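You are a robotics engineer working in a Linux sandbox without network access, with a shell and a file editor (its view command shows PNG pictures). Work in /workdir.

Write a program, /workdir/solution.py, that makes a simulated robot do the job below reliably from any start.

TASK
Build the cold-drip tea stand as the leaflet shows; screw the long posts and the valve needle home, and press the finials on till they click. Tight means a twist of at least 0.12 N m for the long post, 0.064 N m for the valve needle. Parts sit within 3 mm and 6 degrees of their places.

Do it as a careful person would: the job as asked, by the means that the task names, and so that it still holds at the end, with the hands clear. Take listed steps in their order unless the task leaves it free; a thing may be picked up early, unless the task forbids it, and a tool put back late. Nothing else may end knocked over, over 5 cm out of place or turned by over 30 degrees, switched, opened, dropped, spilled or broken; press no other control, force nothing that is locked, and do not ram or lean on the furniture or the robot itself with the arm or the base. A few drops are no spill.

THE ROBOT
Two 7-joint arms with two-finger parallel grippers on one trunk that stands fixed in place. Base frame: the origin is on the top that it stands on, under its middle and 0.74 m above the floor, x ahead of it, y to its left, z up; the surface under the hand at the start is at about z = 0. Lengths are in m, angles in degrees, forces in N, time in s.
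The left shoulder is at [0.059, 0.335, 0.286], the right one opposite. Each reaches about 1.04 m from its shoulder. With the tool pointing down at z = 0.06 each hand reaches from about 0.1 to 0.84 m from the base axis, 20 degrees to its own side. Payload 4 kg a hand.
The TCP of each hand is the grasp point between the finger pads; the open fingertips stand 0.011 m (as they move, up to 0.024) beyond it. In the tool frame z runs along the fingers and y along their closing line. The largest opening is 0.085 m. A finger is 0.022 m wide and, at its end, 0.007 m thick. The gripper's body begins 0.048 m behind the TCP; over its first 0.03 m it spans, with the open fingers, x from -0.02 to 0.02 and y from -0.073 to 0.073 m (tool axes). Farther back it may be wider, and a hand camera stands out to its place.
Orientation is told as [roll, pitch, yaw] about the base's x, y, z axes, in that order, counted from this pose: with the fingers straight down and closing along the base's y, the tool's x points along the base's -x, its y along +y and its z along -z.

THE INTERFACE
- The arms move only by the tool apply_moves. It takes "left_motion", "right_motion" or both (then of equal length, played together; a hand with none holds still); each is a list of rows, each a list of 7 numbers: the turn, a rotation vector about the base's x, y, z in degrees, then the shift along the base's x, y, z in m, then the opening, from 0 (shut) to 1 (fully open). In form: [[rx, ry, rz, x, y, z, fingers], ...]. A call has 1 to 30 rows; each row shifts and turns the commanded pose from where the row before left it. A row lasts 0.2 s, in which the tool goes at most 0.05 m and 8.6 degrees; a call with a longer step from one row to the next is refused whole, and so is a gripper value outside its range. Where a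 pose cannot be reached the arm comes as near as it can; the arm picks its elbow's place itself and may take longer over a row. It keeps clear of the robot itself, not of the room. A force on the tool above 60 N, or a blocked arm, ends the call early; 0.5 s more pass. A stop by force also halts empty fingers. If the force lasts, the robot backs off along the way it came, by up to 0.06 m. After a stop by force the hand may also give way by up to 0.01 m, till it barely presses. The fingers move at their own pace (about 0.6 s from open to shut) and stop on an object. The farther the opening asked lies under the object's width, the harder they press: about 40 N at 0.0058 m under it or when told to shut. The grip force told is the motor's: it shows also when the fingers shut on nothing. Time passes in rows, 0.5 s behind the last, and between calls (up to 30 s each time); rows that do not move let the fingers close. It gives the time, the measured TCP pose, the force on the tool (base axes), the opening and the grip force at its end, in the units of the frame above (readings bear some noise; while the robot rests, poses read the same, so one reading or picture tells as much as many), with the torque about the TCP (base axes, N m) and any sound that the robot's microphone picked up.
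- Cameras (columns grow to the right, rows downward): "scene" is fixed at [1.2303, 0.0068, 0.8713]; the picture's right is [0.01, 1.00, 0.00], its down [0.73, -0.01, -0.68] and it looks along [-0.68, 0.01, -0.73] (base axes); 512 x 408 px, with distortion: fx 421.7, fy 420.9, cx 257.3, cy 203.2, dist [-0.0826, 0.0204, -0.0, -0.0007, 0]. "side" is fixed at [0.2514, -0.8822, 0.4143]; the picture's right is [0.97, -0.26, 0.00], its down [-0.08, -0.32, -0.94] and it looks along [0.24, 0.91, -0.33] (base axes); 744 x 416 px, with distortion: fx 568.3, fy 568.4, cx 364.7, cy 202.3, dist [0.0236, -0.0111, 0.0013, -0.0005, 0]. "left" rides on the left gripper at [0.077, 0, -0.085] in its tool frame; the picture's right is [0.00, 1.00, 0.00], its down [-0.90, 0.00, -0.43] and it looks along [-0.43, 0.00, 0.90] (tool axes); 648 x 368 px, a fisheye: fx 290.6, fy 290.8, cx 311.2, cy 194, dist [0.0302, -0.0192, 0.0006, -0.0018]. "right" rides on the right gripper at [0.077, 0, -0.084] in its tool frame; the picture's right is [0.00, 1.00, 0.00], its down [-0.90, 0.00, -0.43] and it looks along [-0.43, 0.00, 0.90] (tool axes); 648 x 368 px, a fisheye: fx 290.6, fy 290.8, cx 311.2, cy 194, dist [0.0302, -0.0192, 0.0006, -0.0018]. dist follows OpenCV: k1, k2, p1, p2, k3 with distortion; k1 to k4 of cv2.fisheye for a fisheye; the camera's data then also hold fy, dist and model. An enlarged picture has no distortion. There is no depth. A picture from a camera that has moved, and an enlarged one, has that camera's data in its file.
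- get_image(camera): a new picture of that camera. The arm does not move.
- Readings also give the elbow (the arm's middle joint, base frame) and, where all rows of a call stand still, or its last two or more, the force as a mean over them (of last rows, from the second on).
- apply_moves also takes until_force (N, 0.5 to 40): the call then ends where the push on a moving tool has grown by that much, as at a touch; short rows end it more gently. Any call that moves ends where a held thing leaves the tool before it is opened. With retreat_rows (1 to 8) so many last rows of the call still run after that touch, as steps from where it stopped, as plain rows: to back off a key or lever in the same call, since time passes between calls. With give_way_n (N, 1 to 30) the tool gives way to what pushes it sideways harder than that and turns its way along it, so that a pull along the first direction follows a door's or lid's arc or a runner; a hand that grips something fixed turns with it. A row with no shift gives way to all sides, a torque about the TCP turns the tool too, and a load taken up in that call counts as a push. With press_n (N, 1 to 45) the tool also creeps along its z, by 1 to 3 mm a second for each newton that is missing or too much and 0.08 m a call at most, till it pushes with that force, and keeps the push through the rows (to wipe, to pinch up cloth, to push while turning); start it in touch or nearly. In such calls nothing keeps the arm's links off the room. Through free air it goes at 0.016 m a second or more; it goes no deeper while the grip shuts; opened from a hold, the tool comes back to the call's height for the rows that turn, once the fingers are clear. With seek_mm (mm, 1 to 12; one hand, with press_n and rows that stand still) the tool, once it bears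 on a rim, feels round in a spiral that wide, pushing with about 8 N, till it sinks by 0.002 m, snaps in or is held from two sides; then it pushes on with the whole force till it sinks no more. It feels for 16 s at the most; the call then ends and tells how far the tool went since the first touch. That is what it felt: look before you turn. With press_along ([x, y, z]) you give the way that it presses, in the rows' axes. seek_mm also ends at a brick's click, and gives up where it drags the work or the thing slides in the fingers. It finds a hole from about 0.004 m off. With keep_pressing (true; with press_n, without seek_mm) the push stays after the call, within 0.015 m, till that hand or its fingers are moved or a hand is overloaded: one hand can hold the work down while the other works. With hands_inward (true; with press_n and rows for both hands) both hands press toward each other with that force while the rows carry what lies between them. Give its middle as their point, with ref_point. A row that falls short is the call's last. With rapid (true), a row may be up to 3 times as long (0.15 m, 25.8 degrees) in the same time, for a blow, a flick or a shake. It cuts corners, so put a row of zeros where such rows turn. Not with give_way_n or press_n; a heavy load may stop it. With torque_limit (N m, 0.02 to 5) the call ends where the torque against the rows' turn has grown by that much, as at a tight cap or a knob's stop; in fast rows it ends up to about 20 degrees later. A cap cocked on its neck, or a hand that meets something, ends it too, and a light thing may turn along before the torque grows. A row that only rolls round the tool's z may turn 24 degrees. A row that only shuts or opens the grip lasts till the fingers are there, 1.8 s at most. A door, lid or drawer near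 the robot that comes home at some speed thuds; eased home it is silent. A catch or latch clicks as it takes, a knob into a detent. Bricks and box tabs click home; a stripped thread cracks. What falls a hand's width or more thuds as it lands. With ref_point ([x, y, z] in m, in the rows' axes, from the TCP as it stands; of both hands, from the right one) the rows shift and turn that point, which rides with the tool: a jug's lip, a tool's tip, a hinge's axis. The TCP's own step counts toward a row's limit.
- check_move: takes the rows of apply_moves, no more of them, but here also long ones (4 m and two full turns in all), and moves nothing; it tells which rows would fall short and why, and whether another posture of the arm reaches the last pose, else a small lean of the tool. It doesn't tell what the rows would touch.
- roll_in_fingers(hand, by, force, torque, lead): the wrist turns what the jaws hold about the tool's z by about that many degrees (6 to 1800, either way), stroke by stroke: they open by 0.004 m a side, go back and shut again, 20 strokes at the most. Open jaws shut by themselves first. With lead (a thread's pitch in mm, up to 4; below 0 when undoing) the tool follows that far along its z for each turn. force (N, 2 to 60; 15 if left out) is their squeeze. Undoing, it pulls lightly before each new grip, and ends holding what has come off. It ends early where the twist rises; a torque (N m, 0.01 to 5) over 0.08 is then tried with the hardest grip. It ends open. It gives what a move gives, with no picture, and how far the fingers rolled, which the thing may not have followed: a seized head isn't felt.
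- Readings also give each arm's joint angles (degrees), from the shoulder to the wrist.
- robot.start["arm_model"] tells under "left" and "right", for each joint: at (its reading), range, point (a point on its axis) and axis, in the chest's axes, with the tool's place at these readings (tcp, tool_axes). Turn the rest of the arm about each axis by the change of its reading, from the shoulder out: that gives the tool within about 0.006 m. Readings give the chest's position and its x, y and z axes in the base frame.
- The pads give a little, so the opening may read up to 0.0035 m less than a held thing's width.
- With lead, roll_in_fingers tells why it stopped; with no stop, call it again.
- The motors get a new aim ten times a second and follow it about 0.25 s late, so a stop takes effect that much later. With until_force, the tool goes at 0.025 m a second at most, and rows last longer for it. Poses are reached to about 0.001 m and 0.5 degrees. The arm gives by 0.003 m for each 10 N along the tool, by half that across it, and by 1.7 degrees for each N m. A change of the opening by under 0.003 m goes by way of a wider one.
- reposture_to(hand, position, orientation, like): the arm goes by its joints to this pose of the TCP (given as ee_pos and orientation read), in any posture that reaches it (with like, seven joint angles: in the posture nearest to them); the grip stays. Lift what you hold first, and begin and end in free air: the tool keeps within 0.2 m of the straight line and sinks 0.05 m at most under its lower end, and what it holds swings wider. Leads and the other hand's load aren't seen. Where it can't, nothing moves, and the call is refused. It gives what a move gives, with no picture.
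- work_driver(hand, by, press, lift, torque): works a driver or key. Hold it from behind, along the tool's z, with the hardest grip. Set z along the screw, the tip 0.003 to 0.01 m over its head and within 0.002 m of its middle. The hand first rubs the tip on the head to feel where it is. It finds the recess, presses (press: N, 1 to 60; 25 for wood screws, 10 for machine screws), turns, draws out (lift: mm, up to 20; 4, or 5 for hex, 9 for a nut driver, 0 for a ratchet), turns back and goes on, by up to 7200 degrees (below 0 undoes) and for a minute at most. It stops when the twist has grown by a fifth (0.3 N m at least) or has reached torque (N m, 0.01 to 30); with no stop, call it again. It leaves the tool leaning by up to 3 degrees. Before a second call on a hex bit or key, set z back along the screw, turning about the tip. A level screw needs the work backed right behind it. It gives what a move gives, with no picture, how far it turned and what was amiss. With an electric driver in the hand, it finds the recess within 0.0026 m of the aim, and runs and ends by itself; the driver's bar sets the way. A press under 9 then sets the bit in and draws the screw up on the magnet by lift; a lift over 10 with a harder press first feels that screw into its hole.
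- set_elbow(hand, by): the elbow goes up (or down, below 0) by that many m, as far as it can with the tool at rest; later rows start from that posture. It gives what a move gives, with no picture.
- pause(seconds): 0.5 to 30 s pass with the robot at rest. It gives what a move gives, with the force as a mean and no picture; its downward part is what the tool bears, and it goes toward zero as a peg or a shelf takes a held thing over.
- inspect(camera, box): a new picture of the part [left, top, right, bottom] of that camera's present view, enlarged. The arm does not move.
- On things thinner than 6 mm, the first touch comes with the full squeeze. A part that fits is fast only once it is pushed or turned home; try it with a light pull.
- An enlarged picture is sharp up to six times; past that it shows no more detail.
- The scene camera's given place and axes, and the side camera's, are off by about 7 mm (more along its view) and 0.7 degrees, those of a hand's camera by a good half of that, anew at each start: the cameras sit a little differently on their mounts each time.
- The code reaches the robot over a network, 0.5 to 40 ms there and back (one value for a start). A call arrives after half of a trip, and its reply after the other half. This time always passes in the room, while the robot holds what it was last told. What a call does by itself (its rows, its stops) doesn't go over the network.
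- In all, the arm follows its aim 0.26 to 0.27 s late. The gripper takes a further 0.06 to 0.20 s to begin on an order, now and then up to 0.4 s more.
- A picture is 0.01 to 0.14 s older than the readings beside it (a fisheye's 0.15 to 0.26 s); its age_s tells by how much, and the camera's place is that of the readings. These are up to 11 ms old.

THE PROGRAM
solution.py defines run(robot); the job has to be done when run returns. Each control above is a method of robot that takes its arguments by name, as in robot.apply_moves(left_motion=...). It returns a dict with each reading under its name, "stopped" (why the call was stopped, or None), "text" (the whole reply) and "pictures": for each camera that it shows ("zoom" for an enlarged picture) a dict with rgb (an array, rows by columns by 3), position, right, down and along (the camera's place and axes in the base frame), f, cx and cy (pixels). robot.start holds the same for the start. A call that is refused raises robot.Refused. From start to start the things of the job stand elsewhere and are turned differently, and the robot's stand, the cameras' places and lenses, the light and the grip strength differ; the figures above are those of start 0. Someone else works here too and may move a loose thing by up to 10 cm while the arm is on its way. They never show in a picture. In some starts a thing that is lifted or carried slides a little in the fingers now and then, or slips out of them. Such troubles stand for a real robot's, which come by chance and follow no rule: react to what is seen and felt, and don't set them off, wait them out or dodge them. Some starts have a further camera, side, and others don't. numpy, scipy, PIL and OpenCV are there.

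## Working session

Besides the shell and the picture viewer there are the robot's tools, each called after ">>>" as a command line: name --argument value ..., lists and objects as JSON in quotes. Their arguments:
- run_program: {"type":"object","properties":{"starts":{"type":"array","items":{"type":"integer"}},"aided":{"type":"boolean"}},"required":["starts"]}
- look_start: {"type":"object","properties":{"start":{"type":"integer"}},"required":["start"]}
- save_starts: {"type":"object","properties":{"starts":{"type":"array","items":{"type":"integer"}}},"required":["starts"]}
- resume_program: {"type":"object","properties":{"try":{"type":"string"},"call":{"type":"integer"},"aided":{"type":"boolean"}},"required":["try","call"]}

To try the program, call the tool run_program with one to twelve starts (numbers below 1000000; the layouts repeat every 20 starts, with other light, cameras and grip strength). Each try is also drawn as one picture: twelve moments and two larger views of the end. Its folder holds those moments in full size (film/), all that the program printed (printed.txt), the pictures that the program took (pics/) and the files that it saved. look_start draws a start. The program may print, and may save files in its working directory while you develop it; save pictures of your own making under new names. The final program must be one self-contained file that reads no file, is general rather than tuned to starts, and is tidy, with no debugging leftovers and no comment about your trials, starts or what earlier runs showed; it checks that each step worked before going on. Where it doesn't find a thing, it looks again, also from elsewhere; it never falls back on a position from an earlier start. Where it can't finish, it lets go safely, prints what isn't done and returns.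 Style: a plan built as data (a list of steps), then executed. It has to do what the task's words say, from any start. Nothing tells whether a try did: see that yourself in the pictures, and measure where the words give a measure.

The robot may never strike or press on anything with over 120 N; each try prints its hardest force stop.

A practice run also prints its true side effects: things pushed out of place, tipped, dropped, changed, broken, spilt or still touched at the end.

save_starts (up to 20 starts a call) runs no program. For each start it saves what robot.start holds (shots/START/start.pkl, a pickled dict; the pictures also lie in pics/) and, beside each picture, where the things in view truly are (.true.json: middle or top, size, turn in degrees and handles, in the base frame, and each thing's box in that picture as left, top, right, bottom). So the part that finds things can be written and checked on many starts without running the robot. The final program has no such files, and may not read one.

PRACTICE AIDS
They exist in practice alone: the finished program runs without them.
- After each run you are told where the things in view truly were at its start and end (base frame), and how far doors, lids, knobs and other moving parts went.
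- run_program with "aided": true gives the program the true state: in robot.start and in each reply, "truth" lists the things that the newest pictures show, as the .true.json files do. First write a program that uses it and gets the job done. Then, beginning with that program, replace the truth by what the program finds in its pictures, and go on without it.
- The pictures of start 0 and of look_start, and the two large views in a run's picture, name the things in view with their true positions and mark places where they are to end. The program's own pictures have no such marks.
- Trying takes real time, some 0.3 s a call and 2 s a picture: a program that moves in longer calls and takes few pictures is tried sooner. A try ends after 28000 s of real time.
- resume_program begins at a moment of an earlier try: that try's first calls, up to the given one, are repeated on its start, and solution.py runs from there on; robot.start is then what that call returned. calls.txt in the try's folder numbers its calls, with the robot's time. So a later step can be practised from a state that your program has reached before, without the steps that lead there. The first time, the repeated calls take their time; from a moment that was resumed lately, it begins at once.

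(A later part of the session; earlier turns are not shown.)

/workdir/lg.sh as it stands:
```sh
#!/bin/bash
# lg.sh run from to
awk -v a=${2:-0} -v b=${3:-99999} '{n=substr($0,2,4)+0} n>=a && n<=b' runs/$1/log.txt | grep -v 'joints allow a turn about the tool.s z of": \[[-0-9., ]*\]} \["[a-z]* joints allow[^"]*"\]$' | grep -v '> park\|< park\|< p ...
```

>>> run_program --starts '[187,198,181,184,185,189,190,191,193,195,199,207]'

```text
start 187: the program ran to its end; ended at 1054 s after 581 calls; force stops 0; side effects: none; picture: runs/021_start187/film.png
truly, at the start (base frame, m): stand plinth middle [0.702, 0.019, 0.024], turned 41.0 degrees; cork coaster middle [0.585, -0.161, 0.016], turned 134.0 degrees; white beaker middle [0.42, 0.086, 0.042], turned -15.0 degrees; stand shelf middle [0.371, -0.18, 0.025], turned 45.0 degrees; short post middle [0.583, 0.068, 0.054], turned 100.0 degrees; stand shelf middle [0.433, -0.243, 0.025], turned 45.0 degrees; short post middle [0.375, -0.045, 0.054], turned 117.0 degrees; green dripper middle [0.624, 0.402, 0.025], turned -161.0 degrees; leaf strainer middle [0.75, 0.365, 0.023], turned -108.0 degrees; red spreader middle [0.592, 0.237, 0.022], turned 20.0 degrees; water tank middle [0.669, 0.197, 0.048], turned 126.0 degrees; tank lid middle [0.831, 0.258, 0.014], turned -161.0 degrees; long post middle [0.202, -0.131, 0.07], turned 45.0 degrees; brass finial middle [0.121, -0.173, 0.01], turned -88.0 degrees; long post middle [0.251, -0.081, 0.07], turned 45.0 degrees; brass finial middle [0.109, -0.109, 0.01], turned 34.0 degrees
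truly, at the end (base frame, m): stand plinth middle [0.571, 0.055, 0.024], turned 41.0 degrees; cork coaster middle [0.572, 0.055, 0.032], turned 175.0 degrees; white beaker middle [0.572, 0.055, 0.07], turned -18.0 degrees; stand shelf middle [0.571, 0.055, 0.131], turned 41.0 degrees; short post middle [0.627, 0.104, 0.18], turned 22.0 degrees; stand shelf middle [0.571, 0.055, 0.211], turned 41.0 degrees; short post middle [0.514, 0.005, 0.18], turned 119.0 degrees; green dripper middle [0.571, 0.055, 0.137], turned -169.0 degrees; leaf strainer middle [0.571, 0.055, 0.149], turned -119.0 degrees; red spreader middle [0.572, 0.055, 0.177], turned 22.0 degrees; water tank middle [0.571, 0.055, 0.245], turned 89.0 degrees; tank lid middle [0.572, 0.056, 0.284], turned 177.0 degrees; long post middle [0.515, 0.005, 0.086], turned 52.0 degrees; brass finial middle [0.627, 0.104, 0.226], turned -93.0 degrees; long post middle [0.627, 0.104, 0.086], turned 57.0 degrees; brass finial middle [0.514, 0.005, 0.226], turned 34.0 degrees
[71] plinth: the fingers did not close on it
[89] plinth: the fingers did not close on it
[578] The stand is built.
clock 1054 calls 581 cpu 83 mem 189

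start 198: the program ran to its end; ended at 1095 s after 622 calls; force stops 0; side effects: none; picture: runs/021_start198/film.png
truly, at the start (base frame, m): stand plinth middle [0.464, 0.051, 0.024], turned -133.0 degrees; cork coaster middle [0.741, 0.034, 0.016], turned 17.0 degrees; white beaker middle [0.547, 0.195, 0.042], turned 5.0 degrees; stand shelf middle [0.381, -0.179, 0.025], turned 46.0 degrees; short post middle [0.208, 0.003, 0.011], turned 47.0 degrees; stand shelf middle [0.444, -0.24, 0.025], turned 46.0 degrees; short post middle [0.157, -0.175, 0.044], turned 95.0 degrees; green dripper middle [0.831, 0.197, 0.035], turned -159.0 degrees; leaf strainer middle [0.617, 0.4, 0.023], turned 133.0 degrees; red spreader middle [0.724, 0.34, 0.022], turned 127.0 degrees; water tank middle [0.601, 0.283, 0.048], turned -95.0 degrees; tank lid middle [0.614, 0.009, 0.018], turned -135.0 degrees; long post middle [0.21, -0.133, 0.07], turned 46.0 degrees; brass finial middle [0.171, -0.107, 0.02], turned -95.0 degrees; long post middle [0.258, -0.082, 0.07], turned 46.0 degrees; brass finial middle [0.328, -0.004, 0.02], turned -118.0 degrees
truly, at the end (base frame, m): stand plinth middle [0.465, 0.05, 0.024], turned -133.0 degrees; cork coaster middle [0.464, 0.051, 0.032], turned 79.0 degrees; white beaker middle [0.465, 0.051, 0.07], turned -3.0 degrees; stand shelf middle [0.466, 0.05, 0.131], turned 47.0 degrees; short post middle [0.414, -0.004, 0.18], turned 88.0 degrees; stand shelf middle [0.465, 0.05, 0.211], turned 47.0 degrees; short post middle [0.516, 0.105, 0.18], turned 110.0 degrees; green dripper middle [0.466, 0.05, 0.137], turned -168.0 degrees; leaf strainer middle [0.467, 0.05, 0.149], turned 132.0 degrees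; red spreader middle [0.466, 0.051, 0.177], turned 132.0 degrees; water tank middle [0.465, 0.051, 0.245], turned -99.0 degrees; tank lid middle [0.465, 0.05, 0.284], turned -149.0 degrees; long post middle [0.414, -0.005, 0.086], turned 49.0 degrees; brass finial middle [0.414, -0.004, 0.226], turned -95.0 degrees; long post middle [0.516, 0.105, 0.086], turned 54.0 degrees; brass finial middle [0.516, 0.105, 0.226], turned -116.0 degrees
[199] coaster: it slipped out of the fingers
[475] finial: it slipped out of the fingers
[619] The stand is built.
clock 1095 calls 622 cpu 91 mem 193

start 181: the program ran to its end; ended at 1213 s after 664 calls; force stops 0; side effects: none; picture: runs/021_start181/film.png
truly, at the start (base frame, m): stand plinth middle [0.484, 0.053, 0.024], turned 45.0 degrees; cork coaster middle [0.634, -0.042, 0.016], turned 113.0 degrees; white beaker middle [0.583, -0.11, 0.042], turned -121.0 degrees; stand shelf middle [0.371, -0.18, 0.025], turned 45.0 degrees; short post middle [0.124, -0.12, 0.044], turned 170.0 degrees; stand shelf middle [0.433, -0.243, 0.025], turned 45.0 degrees; short post middle [0.379, 0.172, 0.03], turned -136.0 degrees; green dripper middle [0.719, 0.09, 0.035], turned 171.0 degrees; leaf strainer middle [0.585, 0.37, 0.023], turned 146.0 degrees; red spreader middle [0.674, 0.291, 0.022], turned 86.0 degrees; water tank middle [0.794, 0.166, 0.048], turned 114.0 degrees; tank lid middle [0.821, 0.288, 0.008], turned -52.0 degrees; long post middle [0.202, -0.131, 0.07], turned 45.0 degrees; brass finial middle [0.272, -0.334, 0.011], turned 137.0 degrees; long post middle [0.251, -0.081, 0.07], turned 45.0 degrees; brass finial middle [0.552, -0.182, 0.02], turned -115.0 degrees
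truly, at the end (base frame, m): stand plinth middle [0.485, 0.053, 0.024], turned 45.0 degrees; cork coaster middle [0.485, 0.052, 0.032], turned 94.0 degrees; white beaker middle [0.485, 0.053, 0.07], turned -75.0 degrees; stand shelf middle [0.485, 0.052, 0.211], turned 45.0 degrees; short post middle [0.538, 0.105, 0.18], turned 151.0 degrees; stand shelf middle [0.486, 0.053, 0.131], turned 45.0 degrees; short post middle [0.432, 0.0, 0.18], turned -142.0 degrees; green dripper middle [0.486, 0.052, 0.137], turned 167.0 degrees; leaf strainer middle [0.486, 0.052, 0.149], turned 150.0 degrees; red spreader middle [0.485, 0.052, 0.177], turned 90.0 degrees; water tank middle [0.485, 0.051, 0.245], turned 119.0 degrees; tank lid middle [0.485, 0.052, 0.284], turned -56.0 degrees; long post middle [0.432, 0.0, 0.086], turned 44.0 degrees; brass finial middle [0.538, 0.105, 0.226], turned -159.0 degrees; long post middle [0.538, 0.106, 0.086], turned 52.0 degrees; brass finial middle [0.432, 0.0, 0.226], turned -121.0 degrees
[661] The stand is built.
clock 1213 calls 664 cpu 132 mem 215

start 184: the program ran to its end; ended at 1052 s after 566 calls; force stops 0; side effects: none; picture: runs/021_start184/film.png
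truly, at the start (base frame, m): stand plinth middle [0.505, 0.127, 0.024], turned -144.0 degrees; cork coaster middle [0.716, 0.256, 0.016], turned -57.0 degrees; white beaker middle [0.59, 0.008, 0.042], turned -111.0 degrees; stand shelf middle [0.371, -0.18, 0.025], turned 45.0 degrees; short post middle [0.149, -0.207, 0.011], turned -45.0 degrees; stand shelf middle [0.433, -0.243, 0.025], turned 45.0 degrees; short post middle [0.581, -0.178, 0.044], turned 67.0 degrees; green dripper middle [0.769, 0.358, 0.025], turned -17.0 degrees; leaf strainer middle [0.663, 0.053, 0.033], turned -142.0 degrees; red spreader middle [0.576, 0.37, 0.012], turned -91.0 degrees; water tank middle [0.807, 0.151, 0.048], turned 1.0 degrees; tank lid middle [0.689, -0.064, 0.016], turned 74.0 degrees; long post middle [0.202, -0.131, 0.07], turned 45.0 degrees; brass finial middle [0.171, -0.051, 0.01], turned 37.0 degrees; long post middle [0.251, -0.081, 0.07], turned 45.0 degrees; brass finial middle [0.142, -0.103, 0.01], turned 161.0 degrees
truly, at the end (base frame, m): stand plinth middle [0.506, 0.127, 0.024], turned -144.0 degrees; cork coaster middle [0.506, 0.127, 0.032], turned -48.0 degrees; white beaker middle [0.505, 0.127, 0.07], turned -82.0 degrees; stand shelf middle [0.506, 0.127, 0.131], turned 35.0 degrees; short post middle [0.445, 0.083, 0.18], turned 161.0 degrees; stand shelf middle [0.505, 0.128, 0.211], turned 36.0 degrees; short post middle [0.566, 0.171, 0.18], turned 64.0 degrees; green dripper middle [0.507, 0.128, 0.137], turned -19.0 degrees; leaf strainer middle [0.507, 0.128, 0.149], turned -143.0 degrees; red spreader middle [0.507, 0.129, 0.177], turned -93.0 degrees; water tank middle [0.505, 0.128, 0.245], turned 9.0 degrees; tank lid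 middle [0.506, 0.128, 0.284], turned 126.0 degrees; long post middle [0.445, 0.083, 0.086], turned 54.0 degrees; brass finial middle [0.445, 0.083, 0.226], turned 44.0 degrees; long post middle [0.567, 0.171, 0.086], turned 59.0 degrees; brass finial middle [0.566, 0.171, 0.226], turned 159.0 degrees
[564] The stand is built.
clock 1052 calls 566 cpu 95 mem 187

start 185: the program ran to its end; ended at 978 s after 537 calls; force stops 0; side effects: none; picture: runs/021_start185/film.png
truly, at the start (base frame, m): stand plinth middle [0.486, 0.051, 0.024], turned 46.0 degrees; cork coaster middle [0.687, 0.049, 0.016], turned -11.0 degrees; white beaker middle [0.617, -0.093, 0.042], turned 127.0 degrees; stand shelf middle [0.377, -0.184, 0.025], turned 46.0 degrees; short post middle [0.593, 0.014, 0.054], turned 29.0 degrees; stand shelf middle [0.44, -0.245, 0.025], turned 46.0 degrees; short post middle [0.363, -0.044, 0.054], turned 66.0 degrees; green dripper middle [0.724, 0.177, 0.035], turned 45.0 degrees; leaf strainer middle [0.612, 0.436, 0.022], turned -125.0 degrees; red spreader middle [0.547, 0.215, 0.022], turned 71.0 degrees; water tank middle [0.621, 0.178, 0.048], turned -43.0 degrees; tank lid middle [0.808, 0.147, 0.018], turned 161.0 degrees; long post middle [0.206, -0.138, 0.07], turned 46.0 degrees; brass finial middle [0.128, -0.196, 0.01], turned 88.0 degrees; long post middle [0.255, -0.087, 0.07], turned 46.0 degrees; brass finial middle [0.318, 0.012, 0.02], turned 68.0 degrees
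truly, at the end (base frame, m): stand plinth middle [0.487, 0.051, 0.024], turned 46.0 degrees; cork coaster middle [0.487, 0.051, 0.032], turned -22.0 degrees; white beaker middle [0.486, 0.051, 0.07], turned 163.0 degrees; stand shelf middle [0.487, 0.05, 0.211], turned 46.0 degrees; short post middle [0.539, 0.105, 0.18], turned 33.0 degrees; stand shelf middle [0.486, 0.051, 0.131], turned 46.0 degrees; short post middle [0.435, -0.003, 0.18], turned 59.0 degrees; green dripper middle [0.487, 0.052, 0.137], turned 44.0 degrees; leaf strainer middle [0.487, 0.052, 0.149], turned 125.0 degrees; red spreader middle [0.487, 0.052, 0.177], turned 76.0 degrees; water tank middle [0.488, 0.05, 0.245], turned -47.0 degrees; tank lid middle [0.489, 0.05, 0.284], turned 162.0 degrees; long post middle [0.435, -0.003, 0.086], turned 54.0 degrees; brass finial middle [0.539, 0.105, 0.226], turned 85.0 degrees; long post middle [0.539, 0.105, 0.086], turned 56.0 degrees; brass finial middle [0.435, -0.003, 0.226], turned 82.0 degrees
[534] The stand is built.
clock 978 calls 537 cpu 69 mem 189

start 189: the program ran to its end; ended at 1199 s after 664 calls; force stops 0; side effects: none; picture: runs/021_start189/film.png
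truly, at the start (base frame, m): stand plinth middle [0.484, 0.053, 0.024], turned 45.0 degrees; cork coaster middle [0.775, 0.03, 0.016], turned 35.0 degrees; white beaker middle [0.582, -0.138, 0.042], turned 77.0 degrees; stand shelf middle [0.371, -0.18, 0.025], turned 45.0 degrees; short post middle [0.244, -0.292, 0.011], turned 134.0 degrees; stand shelf middle [0.433, -0.243, 0.025], turned 45.0 degrees; short post middle [0.378, -0.025, 0.054], turned 164.0 degrees; green dripper middle [0.639, 0.175, 0.035], turned 7.0 degrees; leaf strainer middle [0.419, 0.124, 0.033], turned 130.0 degrees; red spreader middle [0.769, 0.341, 0.012], turned 118.0 degrees; water tank middle [0.602, -0.002, 0.048], turned -142.0 degrees; tank lid middle [0.819, 0.165, 0.018], turned -17.0 degrees; long post middle [0.202, -0.131, 0.07], turned 45.0 degrees; brass finial middle [0.153, -0.211, 0.01], turned -51.0 degrees; long post middle [0.251, -0.081, 0.07], turned 45.0 degrees; brass finial middle [0.465, -0.098, 0.02], turned -134.0 degrees
truly, at the end (base frame, m): stand plinth middle [0.485, 0.053, 0.024], turned 45.0 degrees; cork coaster middle [0.485, 0.053, 0.032], turned -10.0 degrees; white beaker middle [0.485, 0.052, 0.07], turned 115.0 degrees; stand shelf middle [0.485, 0.051, 0.211], turned 45.0 degrees; short post middle [0.432, -0.001, 0.18], turned -35.0 degrees; stand shelf middle [0.485, 0.052, 0.131], turned 45.0 degrees; short post middle [0.538, 0.105, 0.18], turned 146.0 degrees; green dripper middle [0.486, 0.051, 0.137], turned 3.0 degrees; leaf strainer middle [0.485, 0.051, 0.149], turned 123.0 degrees; red spreader middle [0.486, 0.052, 0.177], turned 119.0 degrees; water tank middle [0.484, 0.05, 0.245], turned -141.0 degrees; tank lid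 middle [0.484, 0.051, 0.284], turned -20.0 degrees; long post middle [0.432, 0.0, 0.086], turned 95.0 degrees; brass finial middle [0.432, -0.001, 0.226], turned -59.0 degrees; long post middle [0.538, 0.105, 0.086], turned 58.0 degrees; brass finial middle [0.538, 0.105, 0.226], turned -134.0 degrees
[258] beaker: the fingers did not close on it
[661] The stand is built.
clock 1199 calls 664 cpu 122 mem 193

start 190: the program ran to its end; ended at 1107 s after 588 calls; force stops 0; side effects: none; picture: runs/021_start190/film.png
truly, at the start (base frame, m): stand plinth middle [0.484, 0.053, 0.024], turned 45.0 degrees; cork coaster middle [0.74, 0.11, 0.016], turned -78.0 degrees; white beaker middle [0.605, -0.118, 0.042], turned -162.0 degrees; stand shelf middle [0.371, -0.18, 0.025], turned 45.0 degrees; short post middle [0.129, -0.197, 0.011], turned -42.0 degrees; stand shelf middle [0.433, -0.243, 0.025], turned 45.0 degrees; short post middle [0.477, 0.177, 0.054], turned 28.0 degrees; green dripper middle [0.565, 0.346, 0.025], turned 110.0 degrees; leaf strainer middle [0.653, -0.038, 0.033], turned -85.0 degrees; red spreader middle [0.68, 0.36, 0.022], turned 130.0 degrees; water tank middle [0.687, 0.258, 0.048], turned -96.0 degrees; tank lid middle [0.777, 0.332, 0.008], turned 101.0 degrees; long post middle [0.202, -0.131, 0.07], turned 45.0 degrees; brass finial middle [0.405, -0.066, 0.02], turned -131.0 degrees; long post middle [0.251, -0.081, 0.07], turned 45.0 degrees; brass finial middle [0.578, 0.001, 0.02], turned 111.0 degrees
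truly, at the end (base frame, m): stand plinth middle [0.485, 0.052, 0.024], turned 45.0 degrees; cork coaster middle [0.484, 0.053, 0.032], turned 167.0 degrees; white beaker middle [0.483, 0.053, 0.07], turned -127.0 degrees; stand shelf middle [0.485, 0.053, 0.211], turned 45.0 degrees; short post middle [0.432, -0.001, 0.18], turned 114.0 degrees; stand shelf middle [0.485, 0.053, 0.131], turned 45.0 degrees; short post middle [0.538, 0.106, 0.18], turned 30.0 degrees; green dripper middle [0.486, 0.053, 0.137], turned 112.0 degrees; leaf strainer middle [0.485, 0.053, 0.149], turned -79.0 degrees; red spreader middle [0.485, 0.054, 0.177], turned 122.0 degrees; water tank middle [0.486, 0.055, 0.245], turned -100.0 degrees; tank lid middle [0.486, 0.055, 0.284], turned 92.0 degrees; long post middle [0.432, -0.001, 0.086], turned 46.0 degrees; brass finial middle [0.432, -0.001, 0.226], turned -137.0 degrees; long post middle [0.538, 0.106, 0.086], turned 54.0 degrees; brass finial middle [0.538, 0.106, 0.226], turned 117.0 degrees
[585] The stand is built.
clock 1106 calls 588 cpu 123 mem 188

start 191: the program ran to its end; ended at 1453 s after 739 calls; force stops 0; side effects: none; picture: runs/021_start191/film.png
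truly, at the start (base frame, m): stand plinth middle [0.484, 0.053, 0.024], turned 45.0 degrees; cork coaster middle [0.598, 0.008, 0.016], turned -142.0 degrees; white beaker middle [0.736, -0.029, 0.038], turned -148.0 degrees; stand shelf middle [0.371, -0.18, 0.025], turned 45.0 degrees; short post middle [0.392, -0.065, 0.054], turned 7.0 degrees; stand shelf middle [0.433, -0.243, 0.025], turned 45.0 degrees; short post middle [0.533, -0.069, 0.054], turned -78.0 degrees; green dripper middle [0.555, 0.209, 0.035], turned 45.0 degrees; leaf strainer middle [0.684, 0.339, 0.033], turned -7.0 degrees; red spreader middle [0.815, 0.057, 0.017], turned 73.0 degrees; water tank middle [0.668, 0.068, 0.048], turned 59.0 degrees; tank lid middle [0.858, 0.139, 0.018], turned -99.0 degrees; long post middle [0.202, -0.131, 0.07], turned 45.0 degrees; brass finial middle [0.125, -0.079, 0.01], turned 132.0 degrees; long post middle [0.251, -0.081, 0.07], turned 45.0 degrees; brass finial middle [0.307, -0.168, 0.02], turned -138.0 degrees
truly, at the end (base frame, m): stand plinth middle [0.485, 0.052, 0.024], turned 45.0 degrees; cork coaster middle [0.484, 0.053, 0.032], turned -153.0 degrees; white beaker middle [0.484, 0.053, 0.07], turned -165.0 degrees; stand shelf middle [0.485, 0.052, 0.211], turned 45.0 degrees; short post middle [0.432, -0.001, 0.18], turned -3.0 degrees; stand shelf middle [0.485, 0.053, 0.131], turned 45.0 degrees; short post middle [0.538, 0.105, 0.18], turned -96.0 degrees; green dripper middle [0.485, 0.054, 0.137], turned 42.0 degrees; leaf strainer middle [0.485, 0.053, 0.149], turned -4.0 degrees; red spreader middle [0.485, 0.052, 0.177], turned 145.0 degrees; water tank middle [0.485, 0.052, 0.245], turned 58.0 degrees; tank lid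 middle [0.486, 0.052, 0.284], turned -109.0 degrees; long post middle [0.432, -0.001, 0.086], turned 43.0 degrees; brass finial middle [0.432, -0.001, 0.226], turned -26.0 degrees; long post middle [0.538, 0.105, 0.086], turned 53.0 degrees; brass finial middle [0.538, 0.105, 0.226], turned -140.0 degrees
[326] spreader: the fingers did not close on it
[554] finial: the fingers met something
[736] The stand is built.
clock 1454 calls 739 cpu 228 mem 187

start 193: the program ran to its end; ended at 966 s after 516 calls; force stops 0; side effects: none; picture: runs/021_start193/film.png
truly, at the start (base frame, m): stand plinth middle [0.484, 0.053, 0.024], turned 45.0 degrees; cork coaster middle [0.663, -0.05, 0.016], turned 108.0 degrees; white beaker middle [0.745, 0.018, 0.042], turned 146.0 degrees; stand shelf middle [0.371, -0.18, 0.025], turned 45.0 degrees; short post middle [0.115, -0.138, 0.044], turned -82.0 degrees; stand shelf middle [0.433, -0.243, 0.025], turned 45.0 degrees; short post middle [0.483, -0.117, 0.054], turned -19.0 degrees; green dripper middle [0.837, 0.259, 0.025], turned 67.0 degrees; leaf strainer middle [0.847, 0.15, 0.033], turned -38.0 degrees; red spreader middle [0.574, 0.334, 0.016], turned 135.0 degrees; water tank middle [0.742, 0.294, 0.048], turned 92.0 degrees; tank lid middle [0.676, 0.154, 0.018], turned 63.0 degrees; long post middle [0.202, -0.131, 0.07], turned 45.0 degrees; brass finial middle [0.298, -0.283, 0.02], turned -15.0 degrees; long post middle [0.251, -0.081, 0.07], turned 45.0 degrees; brass finial middle [0.569, -0.197, 0.01], turned -127.0 degrees
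truly, at the end (base frame, m): stand plinth middle [0.486, 0.052, 0.024], turned 45.0 degrees; cork coaster middle [0.487, 0.052, 0.032], turned 124.0 degrees; white beaker middle [0.486, 0.052, 0.07], turned 129.0 degrees; stand shelf middle [0.485, 0.052, 0.211], turned 45.0 degrees; short post middle [0.539, 0.104, 0.18], turned -59.0 degrees; stand shelf middle [0.486, 0.053, 0.131], turned 45.0 degrees; short post middle [0.432, -0.001, 0.18], turned 21.0 degrees; green dripper middle [0.487, 0.053, 0.137], turned 69.0 degrees; leaf strainer middle [0.486, 0.053, 0.149], turned -28.0 degrees; red spreader middle [0.486, 0.054, 0.177], turned -1.0 degrees; water tank middle [0.485, 0.052, 0.245], turned 95.0 degrees; tank lid middle [0.486, 0.053, 0.284], turned 53.0 degrees; long post middle [0.432, -0.001, 0.086], turned 46.0 degrees; brass finial middle [0.432, -0.001, 0.226], turned -21.0 degrees; long post middle [0.539, 0.105, 0.086], turned 56.0 degrees; brass finial middle [0.539, 0.104, 0.226], turned -64.0 degrees
[513] The stand is built.
clock 966 calls 516 cpu 75 mem 187

start 195: the program ran to its end; ended at 1166 s after 606 calls; force stops 0; side effects: none; picture: runs/021_start195/film.png
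truly, at the start (base frame, m): stand plinth middle [0.435, 0.029, 0.024], turned -75.0 degrees; cork coaster middle [0.682, -0.016, 0.014], turned 172.0 degrees; white beaker middle [0.588, -0.047, 0.042], turned -169.0 degrees; stand shelf middle [0.54, -0.215, 0.025], turned 90.0 degrees; short post middle [0.425, -0.299, 0.054], turned -21.0 degrees; stand shelf middle [0.628, -0.215, 0.025], turned 90.0 degrees; short post middle [0.659, 0.078, 0.054], turned -53.0 degrees; green dripper middle [0.348, 0.427, 0.025], turned -124.0 degrees; leaf strainer middle [0.652, 0.166, 0.033], turned 170.0 degrees; red spreader middle [0.302, 0.333, 0.012], turned -164.0 degrees; water tank middle [0.391, 0.2, 0.048], turned -150.0 degrees; tank lid middle [0.383, 0.294, 0.018], turned -53.0 degrees; long post middle [0.385, -0.3, 0.07], turned 90.0 degrees; brass finial middle [0.398, -0.113, 0.02], turned 81.0 degrees; long post middle [0.385, -0.23, 0.07], turned 90.0 degrees; brass finial middle [0.416, -0.372, 0.01], turned 77.0 degrees
truly, at the end (base frame, m): stand plinth middle [0.436, 0.029, 0.024], turned -75.0 degrees; cork coaster middle [0.435, 0.028, 0.032], turned -179.0 degrees; white beaker middle [0.435, 0.029, 0.07], turned -151.0 degrees; stand shelf middle [0.435, 0.028, 0.131], turned 105.0 degrees; short post middle [0.455, -0.044, 0.18], turned -23.0 degrees; stand shelf middle [0.436, 0.028, 0.211], turned 105.0 degrees; short post middle [0.416, 0.101, 0.18], turned -49.0 degrees; green dripper middle [0.436, 0.027, 0.137], turned -124.0 degrees; leaf strainer middle [0.436, 0.027, 0.149], turned 165.0 degrees; red spreader middle [0.436, 0.027, 0.177], turned -163.0 degrees; water tank middle [0.436, 0.028, 0.245], turned -145.0 degrees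; tank lid middle [0.436, 0.029, 0.284], turned -57.0 degrees; long post middle [0.455, -0.044, 0.086], turned 92.0 degrees; brass finial middle [0.416, 0.101, 0.226], turned 85.0 degrees; long post middle [0.416, 0.101, 0.086], turned 98.0 degrees; brass finial middle [0.455, -0.044, 0.226], turned 177.0 degrees
[603] The stand is built.
clock 1166 calls 606 cpu 176 mem 187

start 199: the program ran to its end; ended at 1533 s after 813 calls; force stops 0; side effects: none; picture: runs/021_start199/film.png
truly, at the start (base frame, m): stand plinth middle [0.484, 0.053, 0.024], turned 45.0 degrees; cork coaster middle [0.846, 0.141, 0.016], turned 115.0 degrees; white beaker middle [0.567, -0.14, 0.042], turned 132.0 degrees; stand shelf middle [0.371, -0.18, 0.025], turned 45.0 degrees; short post middle [0.268, -0.129, 0.054], turned 102.0 degrees; stand shelf middle [0.433, -0.243, 0.025], turned 45.0 degrees; short post middle [0.122, -0.062, 0.011], turned 45.0 degrees; green dripper middle [0.647, 0.192, 0.035], turned 68.0 degrees; leaf strainer middle [0.748, 0.388, 0.022], turned -81.0 degrees; red spreader middle [0.447, 0.161, 0.022], turned 53.0 degrees; water tank middle [0.639, 0.015, 0.048], turned 71.0 degrees; tank lid middle [0.839, 0.295, 0.008], turned -44.0 degrees; long post middle [0.202, -0.131, 0.07], turned 45.0 degrees; brass finial middle [0.342, 0.057, 0.02], turned 148.0 degrees; long post middle [0.251, -0.081, 0.07], turned 45.0 degrees; brass finial middle [0.17, -0.215, 0.01], turned -150.0 degrees
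truly, at the end (base frame, m): stand plinth middle [0.485, 0.054, 0.024], turned 45.0 degrees; cork coaster middle [0.485, 0.053, 0.032], turned 169.0 degrees; white beaker middle [0.486, 0.053, 0.07], turned 170.0 degrees; stand shelf middle [0.485, 0.054, 0.211], turned 45.0 degrees; short post middle [0.538, 0.107, 0.18], turned 56.0 degrees; stand shelf middle [0.486, 0.054, 0.131], turned 45.0 degrees; short post middle [0.431, 0.001, 0.18], turned -140.0 degrees; green dripper middle [0.486, 0.054, 0.137], turned 76.0 degrees; leaf strainer middle [0.486, 0.055, 0.149], turned -52.0 degrees; red spreader middle [0.486, 0.054, 0.177], turned 36.0 degrees; water tank middle [0.486, 0.055, 0.245], turned 79.0 degrees; tank lid middle [0.486, 0.056, 0.284], turned -47.0 degrees; long post middle [0.538, 0.107, 0.086], turned 54.0 degrees; brass finial middle [0.538, 0.107, 0.226], turned 152.0 degrees; long post middle [0.432, 0.001, 0.086], turned 49.0 degrees; brass finial middle [0.431, 0.001, 0.226], turned -4.0 degrees
[564] finial: it slipped out of the fingers
[692] needle: it slipped out of the fingers
[810] The stand is built.
clock 1533 calls 813 cpu 216 mem 188

start 207: the program ran to its end; ended at 1069 s after 593 calls; force stops 0; side effects: none; picture: runs/021_start207/film.png
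truly, at the start (base frame, m): stand plinth middle [0.702, 0.019, 0.024], turned 41.0 degrees; cork coaster middle [0.585, -0.161, 0.016], turned 134.0 degrees; white beaker middle [0.42, 0.086, 0.042], turned -15.0 degrees; stand shelf middle [0.371, -0.18, 0.025], turned 45.0 degrees; short post middle [0.583, 0.068, 0.054], turned 100.0 degrees; stand shelf middle [0.433, -0.243, 0.025], turned 45.0 degrees; short post middle [0.375, -0.045, 0.054], turned 117.0 degrees; green dripper middle [0.624, 0.402, 0.025], turned -161.0 degrees; leaf strainer middle [0.75, 0.365, 0.023], turned -108.0 degrees; red spreader middle [0.592, 0.237, 0.022], turned 20.0 degrees; water tank middle [0.669, 0.197, 0.048], turned 126.0 degrees; tank lid middle [0.831, 0.258, 0.014], turned -161.0 degrees; long post middle [0.202, -0.131, 0.07], turned 45.0 degrees; brass finial middle [0.121, -0.173, 0.01], turned -88.0 degrees; long post middle [0.251, -0.081, 0.07], turned 45.0 degrees; brass finial middle [0.109, -0.109, 0.01], turned 34.0 degrees
truly, at the end (base frame, m): stand plinth middle [0.57, 0.048, 0.024], turned 41.0 degrees; cork coaster middle [0.57, 0.049, 0.032], turned 174.0 degrees; white beaker middle [0.57, 0.049, 0.07], turned -20.0 degrees; stand shelf middle [0.57, 0.049, 0.131], turned 41.0 degrees; short post middle [0.627, 0.098, 0.18], turned 100.0 degrees; stand shelf middle [0.57, 0.048, 0.211], turned 41.0 degrees; short post middle [0.514, -0.001, 0.18], turned 115.0 degrees; green dripper middle [0.571, 0.049, 0.137], turned -160.0 degrees; leaf strainer middle [0.571, 0.049, 0.149], turned -119.0 degrees; red spreader middle [0.571, 0.048, 0.177], turned 13.0 degrees; water tank middle [0.571, 0.048, 0.245], turned 122.0 degrees; tank lid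 middle [0.571, 0.049, 0.284], turned 177.0 degrees; long post middle [0.514, -0.001, 0.086], turned 45.0 degrees; brass finial middle [0.627, 0.098, 0.226], turned -89.0 degrees; long post middle [0.626, 0.098, 0.086], turned 54.0 degrees; brass finial middle [0.514, -0.001, 0.226], turned 32.0 degrees
[79] plinth: the fingers did not close on it
[96] plinth: the fingers did not close on it
[590] The stand is built.
clock 1069 calls 593 cpu 81 mem 187
```

```bash
cd /workdir && cp -r src src_021 && W=220 ./lg.sh 021_start187 40 125
```

```text
[ 40 54.7] look right [704. 18. 10.] r140 dist402 f793
[ 42 58.0] apply R n13 d[ -23.3 -11.9 -120.9] -> [619.9 6.7 200.6] [-10.7 10.5 161.9] w85.3 g0 F[ 0. -0.6 0. ] Tz0.02 
[ 43 58.0] look right [704. 18. 10.] r140 dist292 f572
[ 45 61.2] apply R n13 d[ 22. -52.4 19.1] -> [641.5 -46.3 220.5] [ 10.6 10.7 -106.1] w85.3 g0 F[-0.3 1. -0.2] Tz0.01 
[ 46 61.2] look right [704. 18. 10.] r140 dist313 f614
[ 46 61.2] fit calibrate q0.86 d [ 0. -0. 0.] rot [-0. 0. 0.]
[ 46 61.2] < calibrate . [view40,view43,view46] (703.9,20.8,10.0 h41.1) = (702.4,18.8,10.0 h41.0)
[ 46 61.2] mount [ 0.69 -0.67 -2.11] [0.12 0.13 0.27]
[ 46 61.2] < calibrate_on right plinth(703.9,18.3,10.0 h41.1)s1.00 [[0.400,-90],[0.290,0],[0.310,90]] = True
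[ 46 61.2] > take_stock list6
[ 46 61.2] < take_stock = None cpu6.7
[ 46 61.2] plinth(702.4,18.8,10.0 h41.0)s1.00 tilt0
[ 46 61.2] long post(251.1,-80.8,10.0 h-0.5)s0.78 tilt0
[ 46 61.2] long post(201.5,-130.5,10.0 h-0.1)s0.71 tilt0
[ 46 61.2] coaster(585.0,-158.5,8.9 z=(0.200,-0.227,0.953) h0.9)s0.67 tilt18
[ 46 61.2] beaker(421.4,87.3,10.0 h1.1)s0.59 tilt0
[ 46 61.2] shelf(433.7,-242.8,20.0 h45.0)s0.77 tilt0
[ 46 61.2] dripper(625.5,403.9,-0.0 h0.5)s0.67 tilt0
[ 46 61.2] strainer(751.2,366.3,-0.0 h0.2)s0.68 tilt0
[ 46 61.2] spreader(592.9,238.1,10.0 h0.0)s0.78 tilt0
[ 46 61.2] short post(375.2,-44.0,10.0 h0.1)s0.61 tilt0
[ 46 61.2] short post(583.6,68.2,10.0 h-0.4)s0.71 tilt0
[ 46 61.2] shelf(371.1,-180.2,20.0 h44.9)s0.71 tilt0
[ 46 61.2] finial(121.1,-173.0,0.0 h0.0)s0.72 tilt0
[ 46 61.2] finial(108.6,-108.7,-0.0 h0.1)s0.56 tilt0
[ 46 61.2] tank(669.9,197.6,10.0 h0.1)s0.65 tilt0
[ 46 61.2] needle(771.7,226.6,10.0 z=(0.003,-0.013,1.000) h0.1)s0.57 tilt1
[ 46 61.2] lid(830.1,257.3,6.4 z=(0.201,0.190,0.961) h-1.2)s0.74 tilt16
[ 46 61.2] < get_bearings = None cpu17.9
[ 46 61.2] > lay_plinth 
[ 46 61.2] > slide plinth(702.4,18.8,10.0 h41.0)s1.00 .
[ 46 61.2] < slide_way plinth(702.4,18.8,10.0 h41.0)s1.00 . = [(567.4,48.8,10.0 h41.0),[short post(583.6,68.2,10.0 h-0.4)s0.71]] cpu3.9
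[ 46 61.2] > reposition short post(583.6,68.2,10.0 h-0.4)s0.71
[ 46 61.2] < choose_grasp [short post(583.6,68.2,10.0 h-0.4)s0.71] list15 list192 0.040 = [right,short post(583.6,68.2,10.0 h-0.4)s0.71,Grasp(t0 o40 held(0.0,0.0,58.2 z=(0.000,0.000,-1.000) h180.0))] cpu2.3
[ 46 61.2] > pick right short post(583.6,68.2,10.0 h-0.4)s0.71 Grasp(t0 o40 held(0.0,0.0,58.2 z=(0.000,0.000,-1.000) h180.0))
[ 48 81.2] apply R n8 d[-58.5 115.7 -86.7] -> [583.5 69. 133. ] [ 0. 0. -105.3] w40.5 g0 F[ 0.6 -0.1 -0.4] Tz0.00 
[ 49 81.2] look right [584. 68. 54.] r65 dist184 f876
[ 49 81.2] fit confirm q0.99 d [ 0.1 0.5 -0. ] rot [ 0. 0. -0.]
[ 49 81.2] < confirm right short post(583.6,68.2,10.0 h-0.4)s0.71 = True
[ 50 83.1] apply R n6 d[ -0.9 -0.5 -25. ] {'until_force': 4.0} -> [581.6 68.5 108.6] [ 0. 0. -105.3] w40.5 g0 F[-0.3 0.4 0.4] Tz-0.03 
[ 51 85.4] apply R n9 d[ 0.6 -0.5 -40.2] {'until_force': 4.0} -> [583.1 67.6 67.8] [ 0. 0. -105.3] w40.5 g0 F[ 0.1 -1. -0.6] Tz-0.04 
[ 52 86.8] apply R n2 d[0. 0. 0.] -> [583.1 67.8 68.1] [ 0. 0. -105.3] w22.0 g24 F[ 0.4 -0.2 0.6] Tz-0.02 
[ 53 89.1] apply R n9 d[ 0. 0. 65.] -> [582.5 68.1 133.5] [ 0. 0. -105.3] w22.0 g24 F[-0.5 0.7 0.2] Tz0.00 
[ 53 89.1] > set_down right list192
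[ 55 92.8] apply R n14 d[-227.1 -67.5 -25.1] -> [353.7 -0.5 107.2] [ 0. 0. -150.2] w22.0 g24 F[-0.3 0.2 0.3] Tz0.02 
[ 56 92.8] look right [390. 20. 74.] r110 dist126 f324
[ 56 92.8] fit trial q0.96 d [-0.5 1.1 0.1] rot [ 0.4 -0. -0. ]
[ 56 92.8] held (-0.2,-0.1,58.0 z=(-0.004,0.006,-1.000) h179.9)
[ 56 92.8] < hover right list192 0.040 = [(390.0,20.0,10.0 h-150.0),view56]
[ 57 95.2] apply R n9 d[34.7 20.2 -0.1] {'until_force': 4.0} -> [390.2 20.2 108. ] [ 0.4 -0.2 -150.2] w22.0 g24 F[ 0.1 -0.2 -0.8] Tz0.05 
[ 58 97.1] apply R n7 d[ 0. 0. -32.] {'until_force': 4.0} -> [390.6 21.3 76.7] [ 0.4 -0.2 -150.1] w22.0 g24 F[ 0.4 0. -0.1] Tz0.01 
[ 59 99.1] apply R n11 d[ 0. 0. -20.] {'until_force': np.float64(3.8)} -> [389.7 21.1 68. ] [ 0.4 -0.2 -150.2] w22.0 g24 F[ 0.6 -0.8 -0.1] Tz-0.02 STOP  7 (right hand)
[ 60 100.5] apply R n2 d[ 0. 0. -0.] -> [389.8 21.1 68. ] [ 0.4 -0.2 -150.2] w33.5 g0 F[-0.4 -0.1 0.5] Tz0.00 
[ 61 102.6] apply R n8 d[ 0. 0. 65.] -> [390.6 21.3 132.9] [ 0.4 -0.2 -150.2] w33.5 g0 F[ 0.7 0.3 -0.4] Tz-0.01 
[ 61 102.6] < set_down = None
[ 61 102.6] < reposition = None cpu2.9
[ 61 102.6] < slide = None cpu6.8
[ 61 102.6] > slide plinth(702.4,18.8,10.0 h41.0)s1.00 .
[ 61 102.6] < slide_way plinth(702.4,18.8,10.0 h41.0)s1.00 . = [(567.4,48.8,10.0 h41.0),[]]
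[ 61 102.6] < choose_grasp [plinth(702.4,18.8,10.0 h41.0)s1.00] [0,0] [[0.000,(567.4,48.8,10.0 h41.0)]] 0.040 = None
[ 61 102.6] < choose_grasp [plinth(702.4,18.8,10.0 h41.0)s1.00] [5,-5] [[0.000,(567.4,48.8,10.0 h41.0)]] 0.040 = [left,plinth(702.4,18.8,10.0 h41.0)s1.00,Grasp(t5 o85 held(-10.2,0.0,33.9 z=(0.087,0.000,-0.996) h180.0))]
[ 63 107.2] apply R n18 d[ 81.9 -475.7 258.8] -> [ 470.5 -456. 393.3] [ -0.1 -0.3 163.1] w33.5 g0 F[ 0.3 -0.2 0.6] Tz0.00 
[ 65 111.4] apply L n18 d[ 237.8 -436.7 -282.2] -> [709. 17.8 113.4] [ -0.1 4.9 170.3] w85.3 g0 F[ 0.3 0. -0.3] Tz0.03 
[ 66 111.4] look left [702. 19. 23.] r133 dist196 f418
[ 66 111.4] fit confirm q0.89 d [ 0.3 -0.1 -0. ] rot [ 0. -0. 0.1]
[ 66 111.4] < confirm left plinth(702.4,18.8,10.0 h41.0)s1.00 = True
[ 67 113.4] apply L n6 d[ 0.3 1. -25. ] {'until_force': 4.0} -> [708.5 18.3 86.7] [ -0.1 5. 170.3] w85.3 g0 F[ 0.1 -0.1 -0.3] Tz-0.03 
[ 68 115.8] apply L n9 d[ 0.8 0.1 -41.3] {'until_force': 4.0} -> [709.2 17.9 45.5] [ -0.2 4.9 170.3] w85.3 g0 F[-0.7 -0.5 0.6] Tz-0.01 
[ 69 117.5] apply L n2 d[0. 0. 0.] -> [711.9 19.3 50.7] [ -0.2 5.1 170.3] w0.0 g14 F[-0.4 2.2 6.3] Tz-0.01 
[ 70 119.0] apply L n2 d[0. 0. 6.1] -> [709.3 18.3 51.4] [ -0.2 5. 170.4] w84.9 g0 F[ 0.3 -1.2 0.7] Tz0.01 
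[ 71 121.0] apply L n7 d[ 0. 0. 58.2] -> [709.5 17.6 109.2] [ -0.2 5. 170.4] w84.9 g0 F[-0.1 0.1 0.2] Tz0.01 
[ 71 121.0] < slide TROUBLE the fingers did not close on it
[ 71 121.0] < lay_plinth TROUBLE the fingers did not close on it
[ 71 121.0] SAY plinth: the fingers did not close on it
[ 71 121.0] > lay_plinth 
[ 71 121.0] > study plinth(702.7,19.8,10.0 h41.0)s1.00
[ 73 122.1] apply L n3 d[-46.1 8.1 28.9] -> [663.3 25.2 138.4] [ 0.2 0.1 170.5] w84.9 g0 F[ 0.5 0.7 -0.3] Tz0.01 
[ 74 122.1] look left [703. 20. 23.] r153 dist204 f358
[ 76 125.3] apply L n13 d[17.3 22.6 11. ] -> [679.6 49.6 149.6] [ 16.7 -23.3 -126.5] w84.9 g0 F[-0.3 0.1 -0.4] Tz-0.02 
[ 77 125.3] look left [703. 20. 23.] r153 dist214 f377
[ 79 132.0] apply L n30 d[ 4.8 -26.4 3.6] -> [686. 23. 151.5] [-15. -15.5 40.4] w84.9 g0 F[-0.6 0.7 0.3] Tz-0.02 
[ 80 133.7] apply L n6 d[ 0.8 -4.4 0.6] -> [687.4 17.5 153.3] [ 0.4 -24.8 5.4] w84.9 g0 F[0.1 0. 0. ] Tz0.00 
[ 81 133.7] look left [703. 20. 23.] r153 dist213 f375
[ 81 133.7] < study = None cpu1.3
[ 81 133.7] found plinth(703.2,19.7,10.0 h41.0)s0.60 tilt0
[ 81 133.7] > slide plinth(703.2,19.7,10.0 h41.0)s0.60 .
[ 81 133.7] < slide_way plinth(703.2,19.7,10.0 h41.0)s0.60 . = [(568.2,49.7,10.0 h41.0),[]]
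[ 81 133.7] < choose_grasp [plinth(703.2,19.7,10.0 h41.0)s0.60] [0,0] [[0.000,(568.2,49.7,10.0 h41.0)]] 0.040 = None
[ 81 133.7] < choose_grasp [plinth(703.2,19.7,10.0 h41.0)s0.60] [5,-5] [[0.000,(568.2,49.7,10.0 h41.0)]] 0.040 = [left,plinth(703.2,19.7,10.0 h41.0)s0.60,Grasp(t5 o85 held(-10.2,0.0,33.9 z=(0.087,0.000,-0.996) h180.0))]
[ 83 140.3] apply L n22 d[ 23.3 -2. -44.1] -> [710.7 15.4 107.8] [ 0.3 5. 150.4] w84.9 g0 F[ 1.1 0.2 -0.3] Tz0.01 
[ 84 140.3] look left [703. 20. 24.] r133 dist192 f408
[ 84 140.3] fit confirm q0.88 d [-0.2 0.1 -0.2] rot [-0. 0. 0.1]
[ 84 140.3] < confirm left plinth(703.2,19.7,10.0 h41.0)s0.60 = True
[ 85 142.1] apply L n6 d[ -0.2 0.1 -25.2] {'until_force': 4.0} -> [710.7 15.7 83.3] [ 0.3 5. 150.3] w84.9 g0 F[0.2 0.2 0.2] Tz0.00 
[ 86 144.3] apply L n8 d[ -0.9 0.3 -39.3] {'until_force': 4.0} -> [708.8 16. 42.6] [ 0.3 5. 150.3] w84.9 g0 F[ 0.1 -1.1 0.2] Tz-0.01 
[ 87 145.6] apply L n2 d[0. 0. 0.] -> [710.9 13.3 51.1] [ -0.3 5.2 150.3] w0.5 g3 F[-1.3 -2.3 1.2] Tz0.03 STOP  2 (left hand): the held thing left the tool; the commanded pose is now the measured one
[ 88 147.2] apply L n2 d[0. 0. 0.] -> [712. 16.5 49.1] [ 0. 5. 150.2] w85.2 g0 F[-0.4 0.4 0.3] Tz-0.03 
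[ 89 149.3] apply L n8 d[ 0. 0. 60.3] -> [710.9 16.2 109.6] [ 0. 5.1 150.2] w85.2 g0 F[0.2 0.1 0.1] Tz-0.02 
[ 89 149.3] < slide TROUBLE the fingers did not close on it
[ 89 149.3] < lay_plinth TROUBLE the fingers did not close on it
[ 89 149.3] SAY plinth: the fingers did not close on it
[ 89 149.3] > lay_plinth 
[ 89 149.3] > study plinth(703.0,19.8,9.8 h41.1)s0.60
[ 91 150.5] apply L n3 d[-43.7 23.2 28.9] -> [667.9 39.4 137.4] [ 0. 0.1 150.2] w85.2 g0 F[-0.2 0.6 -1.5] Tz0.00 
[ 92 150.5] look left [703. 20. 23.] r153 dist203 f356
[ 94 153.7] apply L n13 d[16.9 5.8 12.5] -> [685.4 46.1 151.2] [ 14.4 -18.2 -145.2] w85.2 g0 F[-0.4 -0.6 -0.4] Tz0.04 
[ 95 153.7] look left [703. 20. 23.] r153 dist214 f378
[ 97 156.9] apply L n13 d[ 10.7 -10.6 2.7] -> [696.5 34.6 152.6] [ -0.3 -24.7 -64.7] w85.2 g0 F[-0.2 0.1 0.4] Tz-0.01 
[ 98 156.9] look left [703. 20. 23.] r153 dist213 f375
[ 98 156.9] < study = None cpu1.4
[ 98 156.9] found plinth(702.8,19.1,10.0 h40.8)s0.74 tilt0
[ 98 156.9] > slide plinth(702.8,19.1,10.0 h40.8)s0.74 .
[ 98 156.9] < slide_way plinth(702.8,19.1,10.0 h40.8)s0.74 . = [(567.8,49.1,10.0 h40.8),[]]
[ 98 156.9] < choose_grasp [plinth(702.8,19.1,10.0 h40.8)s0.74] [0,0] [[0.000,(567.8,49.1,10.0 h40.8)]] 0.040 = None
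[ 98 156.9] < choose_grasp [plinth(702.8,19.1,10.0 h40.8)s0.74] [5,-5] [[0.000,(567.8,49.1,10.0 h40.8)]] 0.040 = [left,plinth(702.8,19.1,10.0 h40.8)s0.74,Grasp(t5 o85 held(-10.2,0.0,33.9 z=(0.087,0.000,-0.996) h180.0))]
[ 100 163.3] apply L n21 d[ 13.7 -18. -43.9] -> [709.4 16.9 108.9] [ 0.1 5.2 161.7] w85.2 g0 F[ 0.1 0.4 -0.7] Tz-0.03 
[ 101 163.3] look left [703. 19. 24.] r133 dist192 f409
[ 101 163.3] fit confirm q0.90 d [0.3 0.2 0.1] rot [0. 0. 0.3]
[ 101 163.3] < confirm left plinth(702.8,19.1,10.0 h40.8)s0.74 = True
[ 102 165.0] apply L n5 d[ 0.3 0.3 -24.9] {'until_force': 4.0} -> [710.5 16.4 82.6] [ 0.1 5.2 162.3] w85.2 g0 F[-0.7 -0.2 -0.4] Tz0.00 
[ 103 167.2] apply L n8 d[ -0.4 0.4 -38.7] {'until_force': 4.0} -> [710.3 18. 45. ] [ 0.1 5.2 162.3] w85.2 g0 F[ 0.7 0. -0.2] Tz0.03 
[ 104 168.9] apply L n2 d[0. 0. 0.] -> [709.7 16.1 45.6] [ 0.2 5. 162.3] w66.5 g24 F[-2.1 -2.7 0.4] Tz0.04 
[ 105 175.3] apply L n29 d[-135.3 29.8 1.9] {'until_force': 15} -> [578.8 51.1 46. ] [ -0.1 5.5 162.4] w66.5 g23 F[ 6.1 -0.4 -3.5] Tz-0.03 
[ 106 176.3] apply L n2 d[4.2 4.2 7. ] {'until_force': 4.0} -> [577.4 52.5 45.8] [ 0. 5.2 162.3] w66.5 g23 F[-1.6 2.7 2.9] Tz0.55 STOP  2 (left hand)
[ 107 177.2] apply L n2 d[ 0. 0. -3.1] -> [577.7 51.4 42.9] [ 0. 5.2 162.4] w78.9 g0 F[-0.5 -0.4 0. ] Tz0.05 
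[ 108 179.4] apply L n8 d[ 0. 0. 67.9] -> [577.8 52.1 110.4] [ 0. 5.2 162.4] w78.9 g0 F[0. 0.5 0.2] Tz0.00 
[ 108 179.4] < slide = None
[ 110 183.6] apply L n18 d[ 6.1 -35.3 -15.7] -> [583.7 16. 95.7] [ 0.1 -0.1 -72.9] w78.9 g0 F[-0.5 0.8 -0.1] Tz0.02 
[ 111 183.6] look left [572. 54. 10.] r140 dist175 f334
[ 113 186.8] apply L n13 d[-49.9 26.6 -0. ] -> [534.1 42.7 95.9] [ -0.1 -0.1 -163. ] w78.9 g0 F[-0.5 0.1 1.1] Tz-0.02 
[ 114 186.8] look left [572. 54. 10.] r140 dist175 f334
[ 116 190.1] apply L n13 d[26.6 49.9 0. ] -> [561.3 92.1 95.7] [ -0.3 0.1 107. ] w78.9 g0 F[ 0.7 -0.7 0.4] Tz0.04 
[ 117 190.1] look left [572. 54. 10.] r140 dist175 f334
[ 117 190.1] fit calibrate q0.92 d [ 0. 0. -0.] rot [ 0. -0. -0.]
[ 117 190.1] < calibrate . [view111,view114,view117] (569.7,54.3,10.1 h41.1) = (570.1,54.6,10.1 h40.7)
[ 117 190.1] mount [4.47 2.54 0.92] [-0.25 0.35 0.19]
[ 117 190.1] < calibrate_on left plinth(572.2,54.3,10.1 h41.1)s0.74 [[0.170,90],[0.170,0],[0.170,-90]] = True
[ 119 194.2] apply L n16 d[-88.8 361.7 296.7] -> [472.3 454.9 393.5] [ 0.2 0.1 -162.8] w78.9 g0 F[ 0.2 0.6 -0.1] Tz0.01 
[ 121 198.4] apply R n18 d[ 86.8 470.9 -296.6] -> [559.1 12.1 97.7] [ 0. -0.4 -106.9] w33.5 g0 F[-0.2 -0.3 -1. ] Tz0.01 
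[ 122 198.4] look right [570. 55. 10.] r140 dist177 f334
[ 124 201.6] apply R n13 d[-26.6 49.9 0. ] -> [530.1 63.9 95.4] [ -0.2 -0.5 163. ] w33.5 g0 F[ 0.4 -0.9 -0.6] Tz-0.02 
[ 125 201.6] look right [570. 55. 10.] r140 dist175 f330
```

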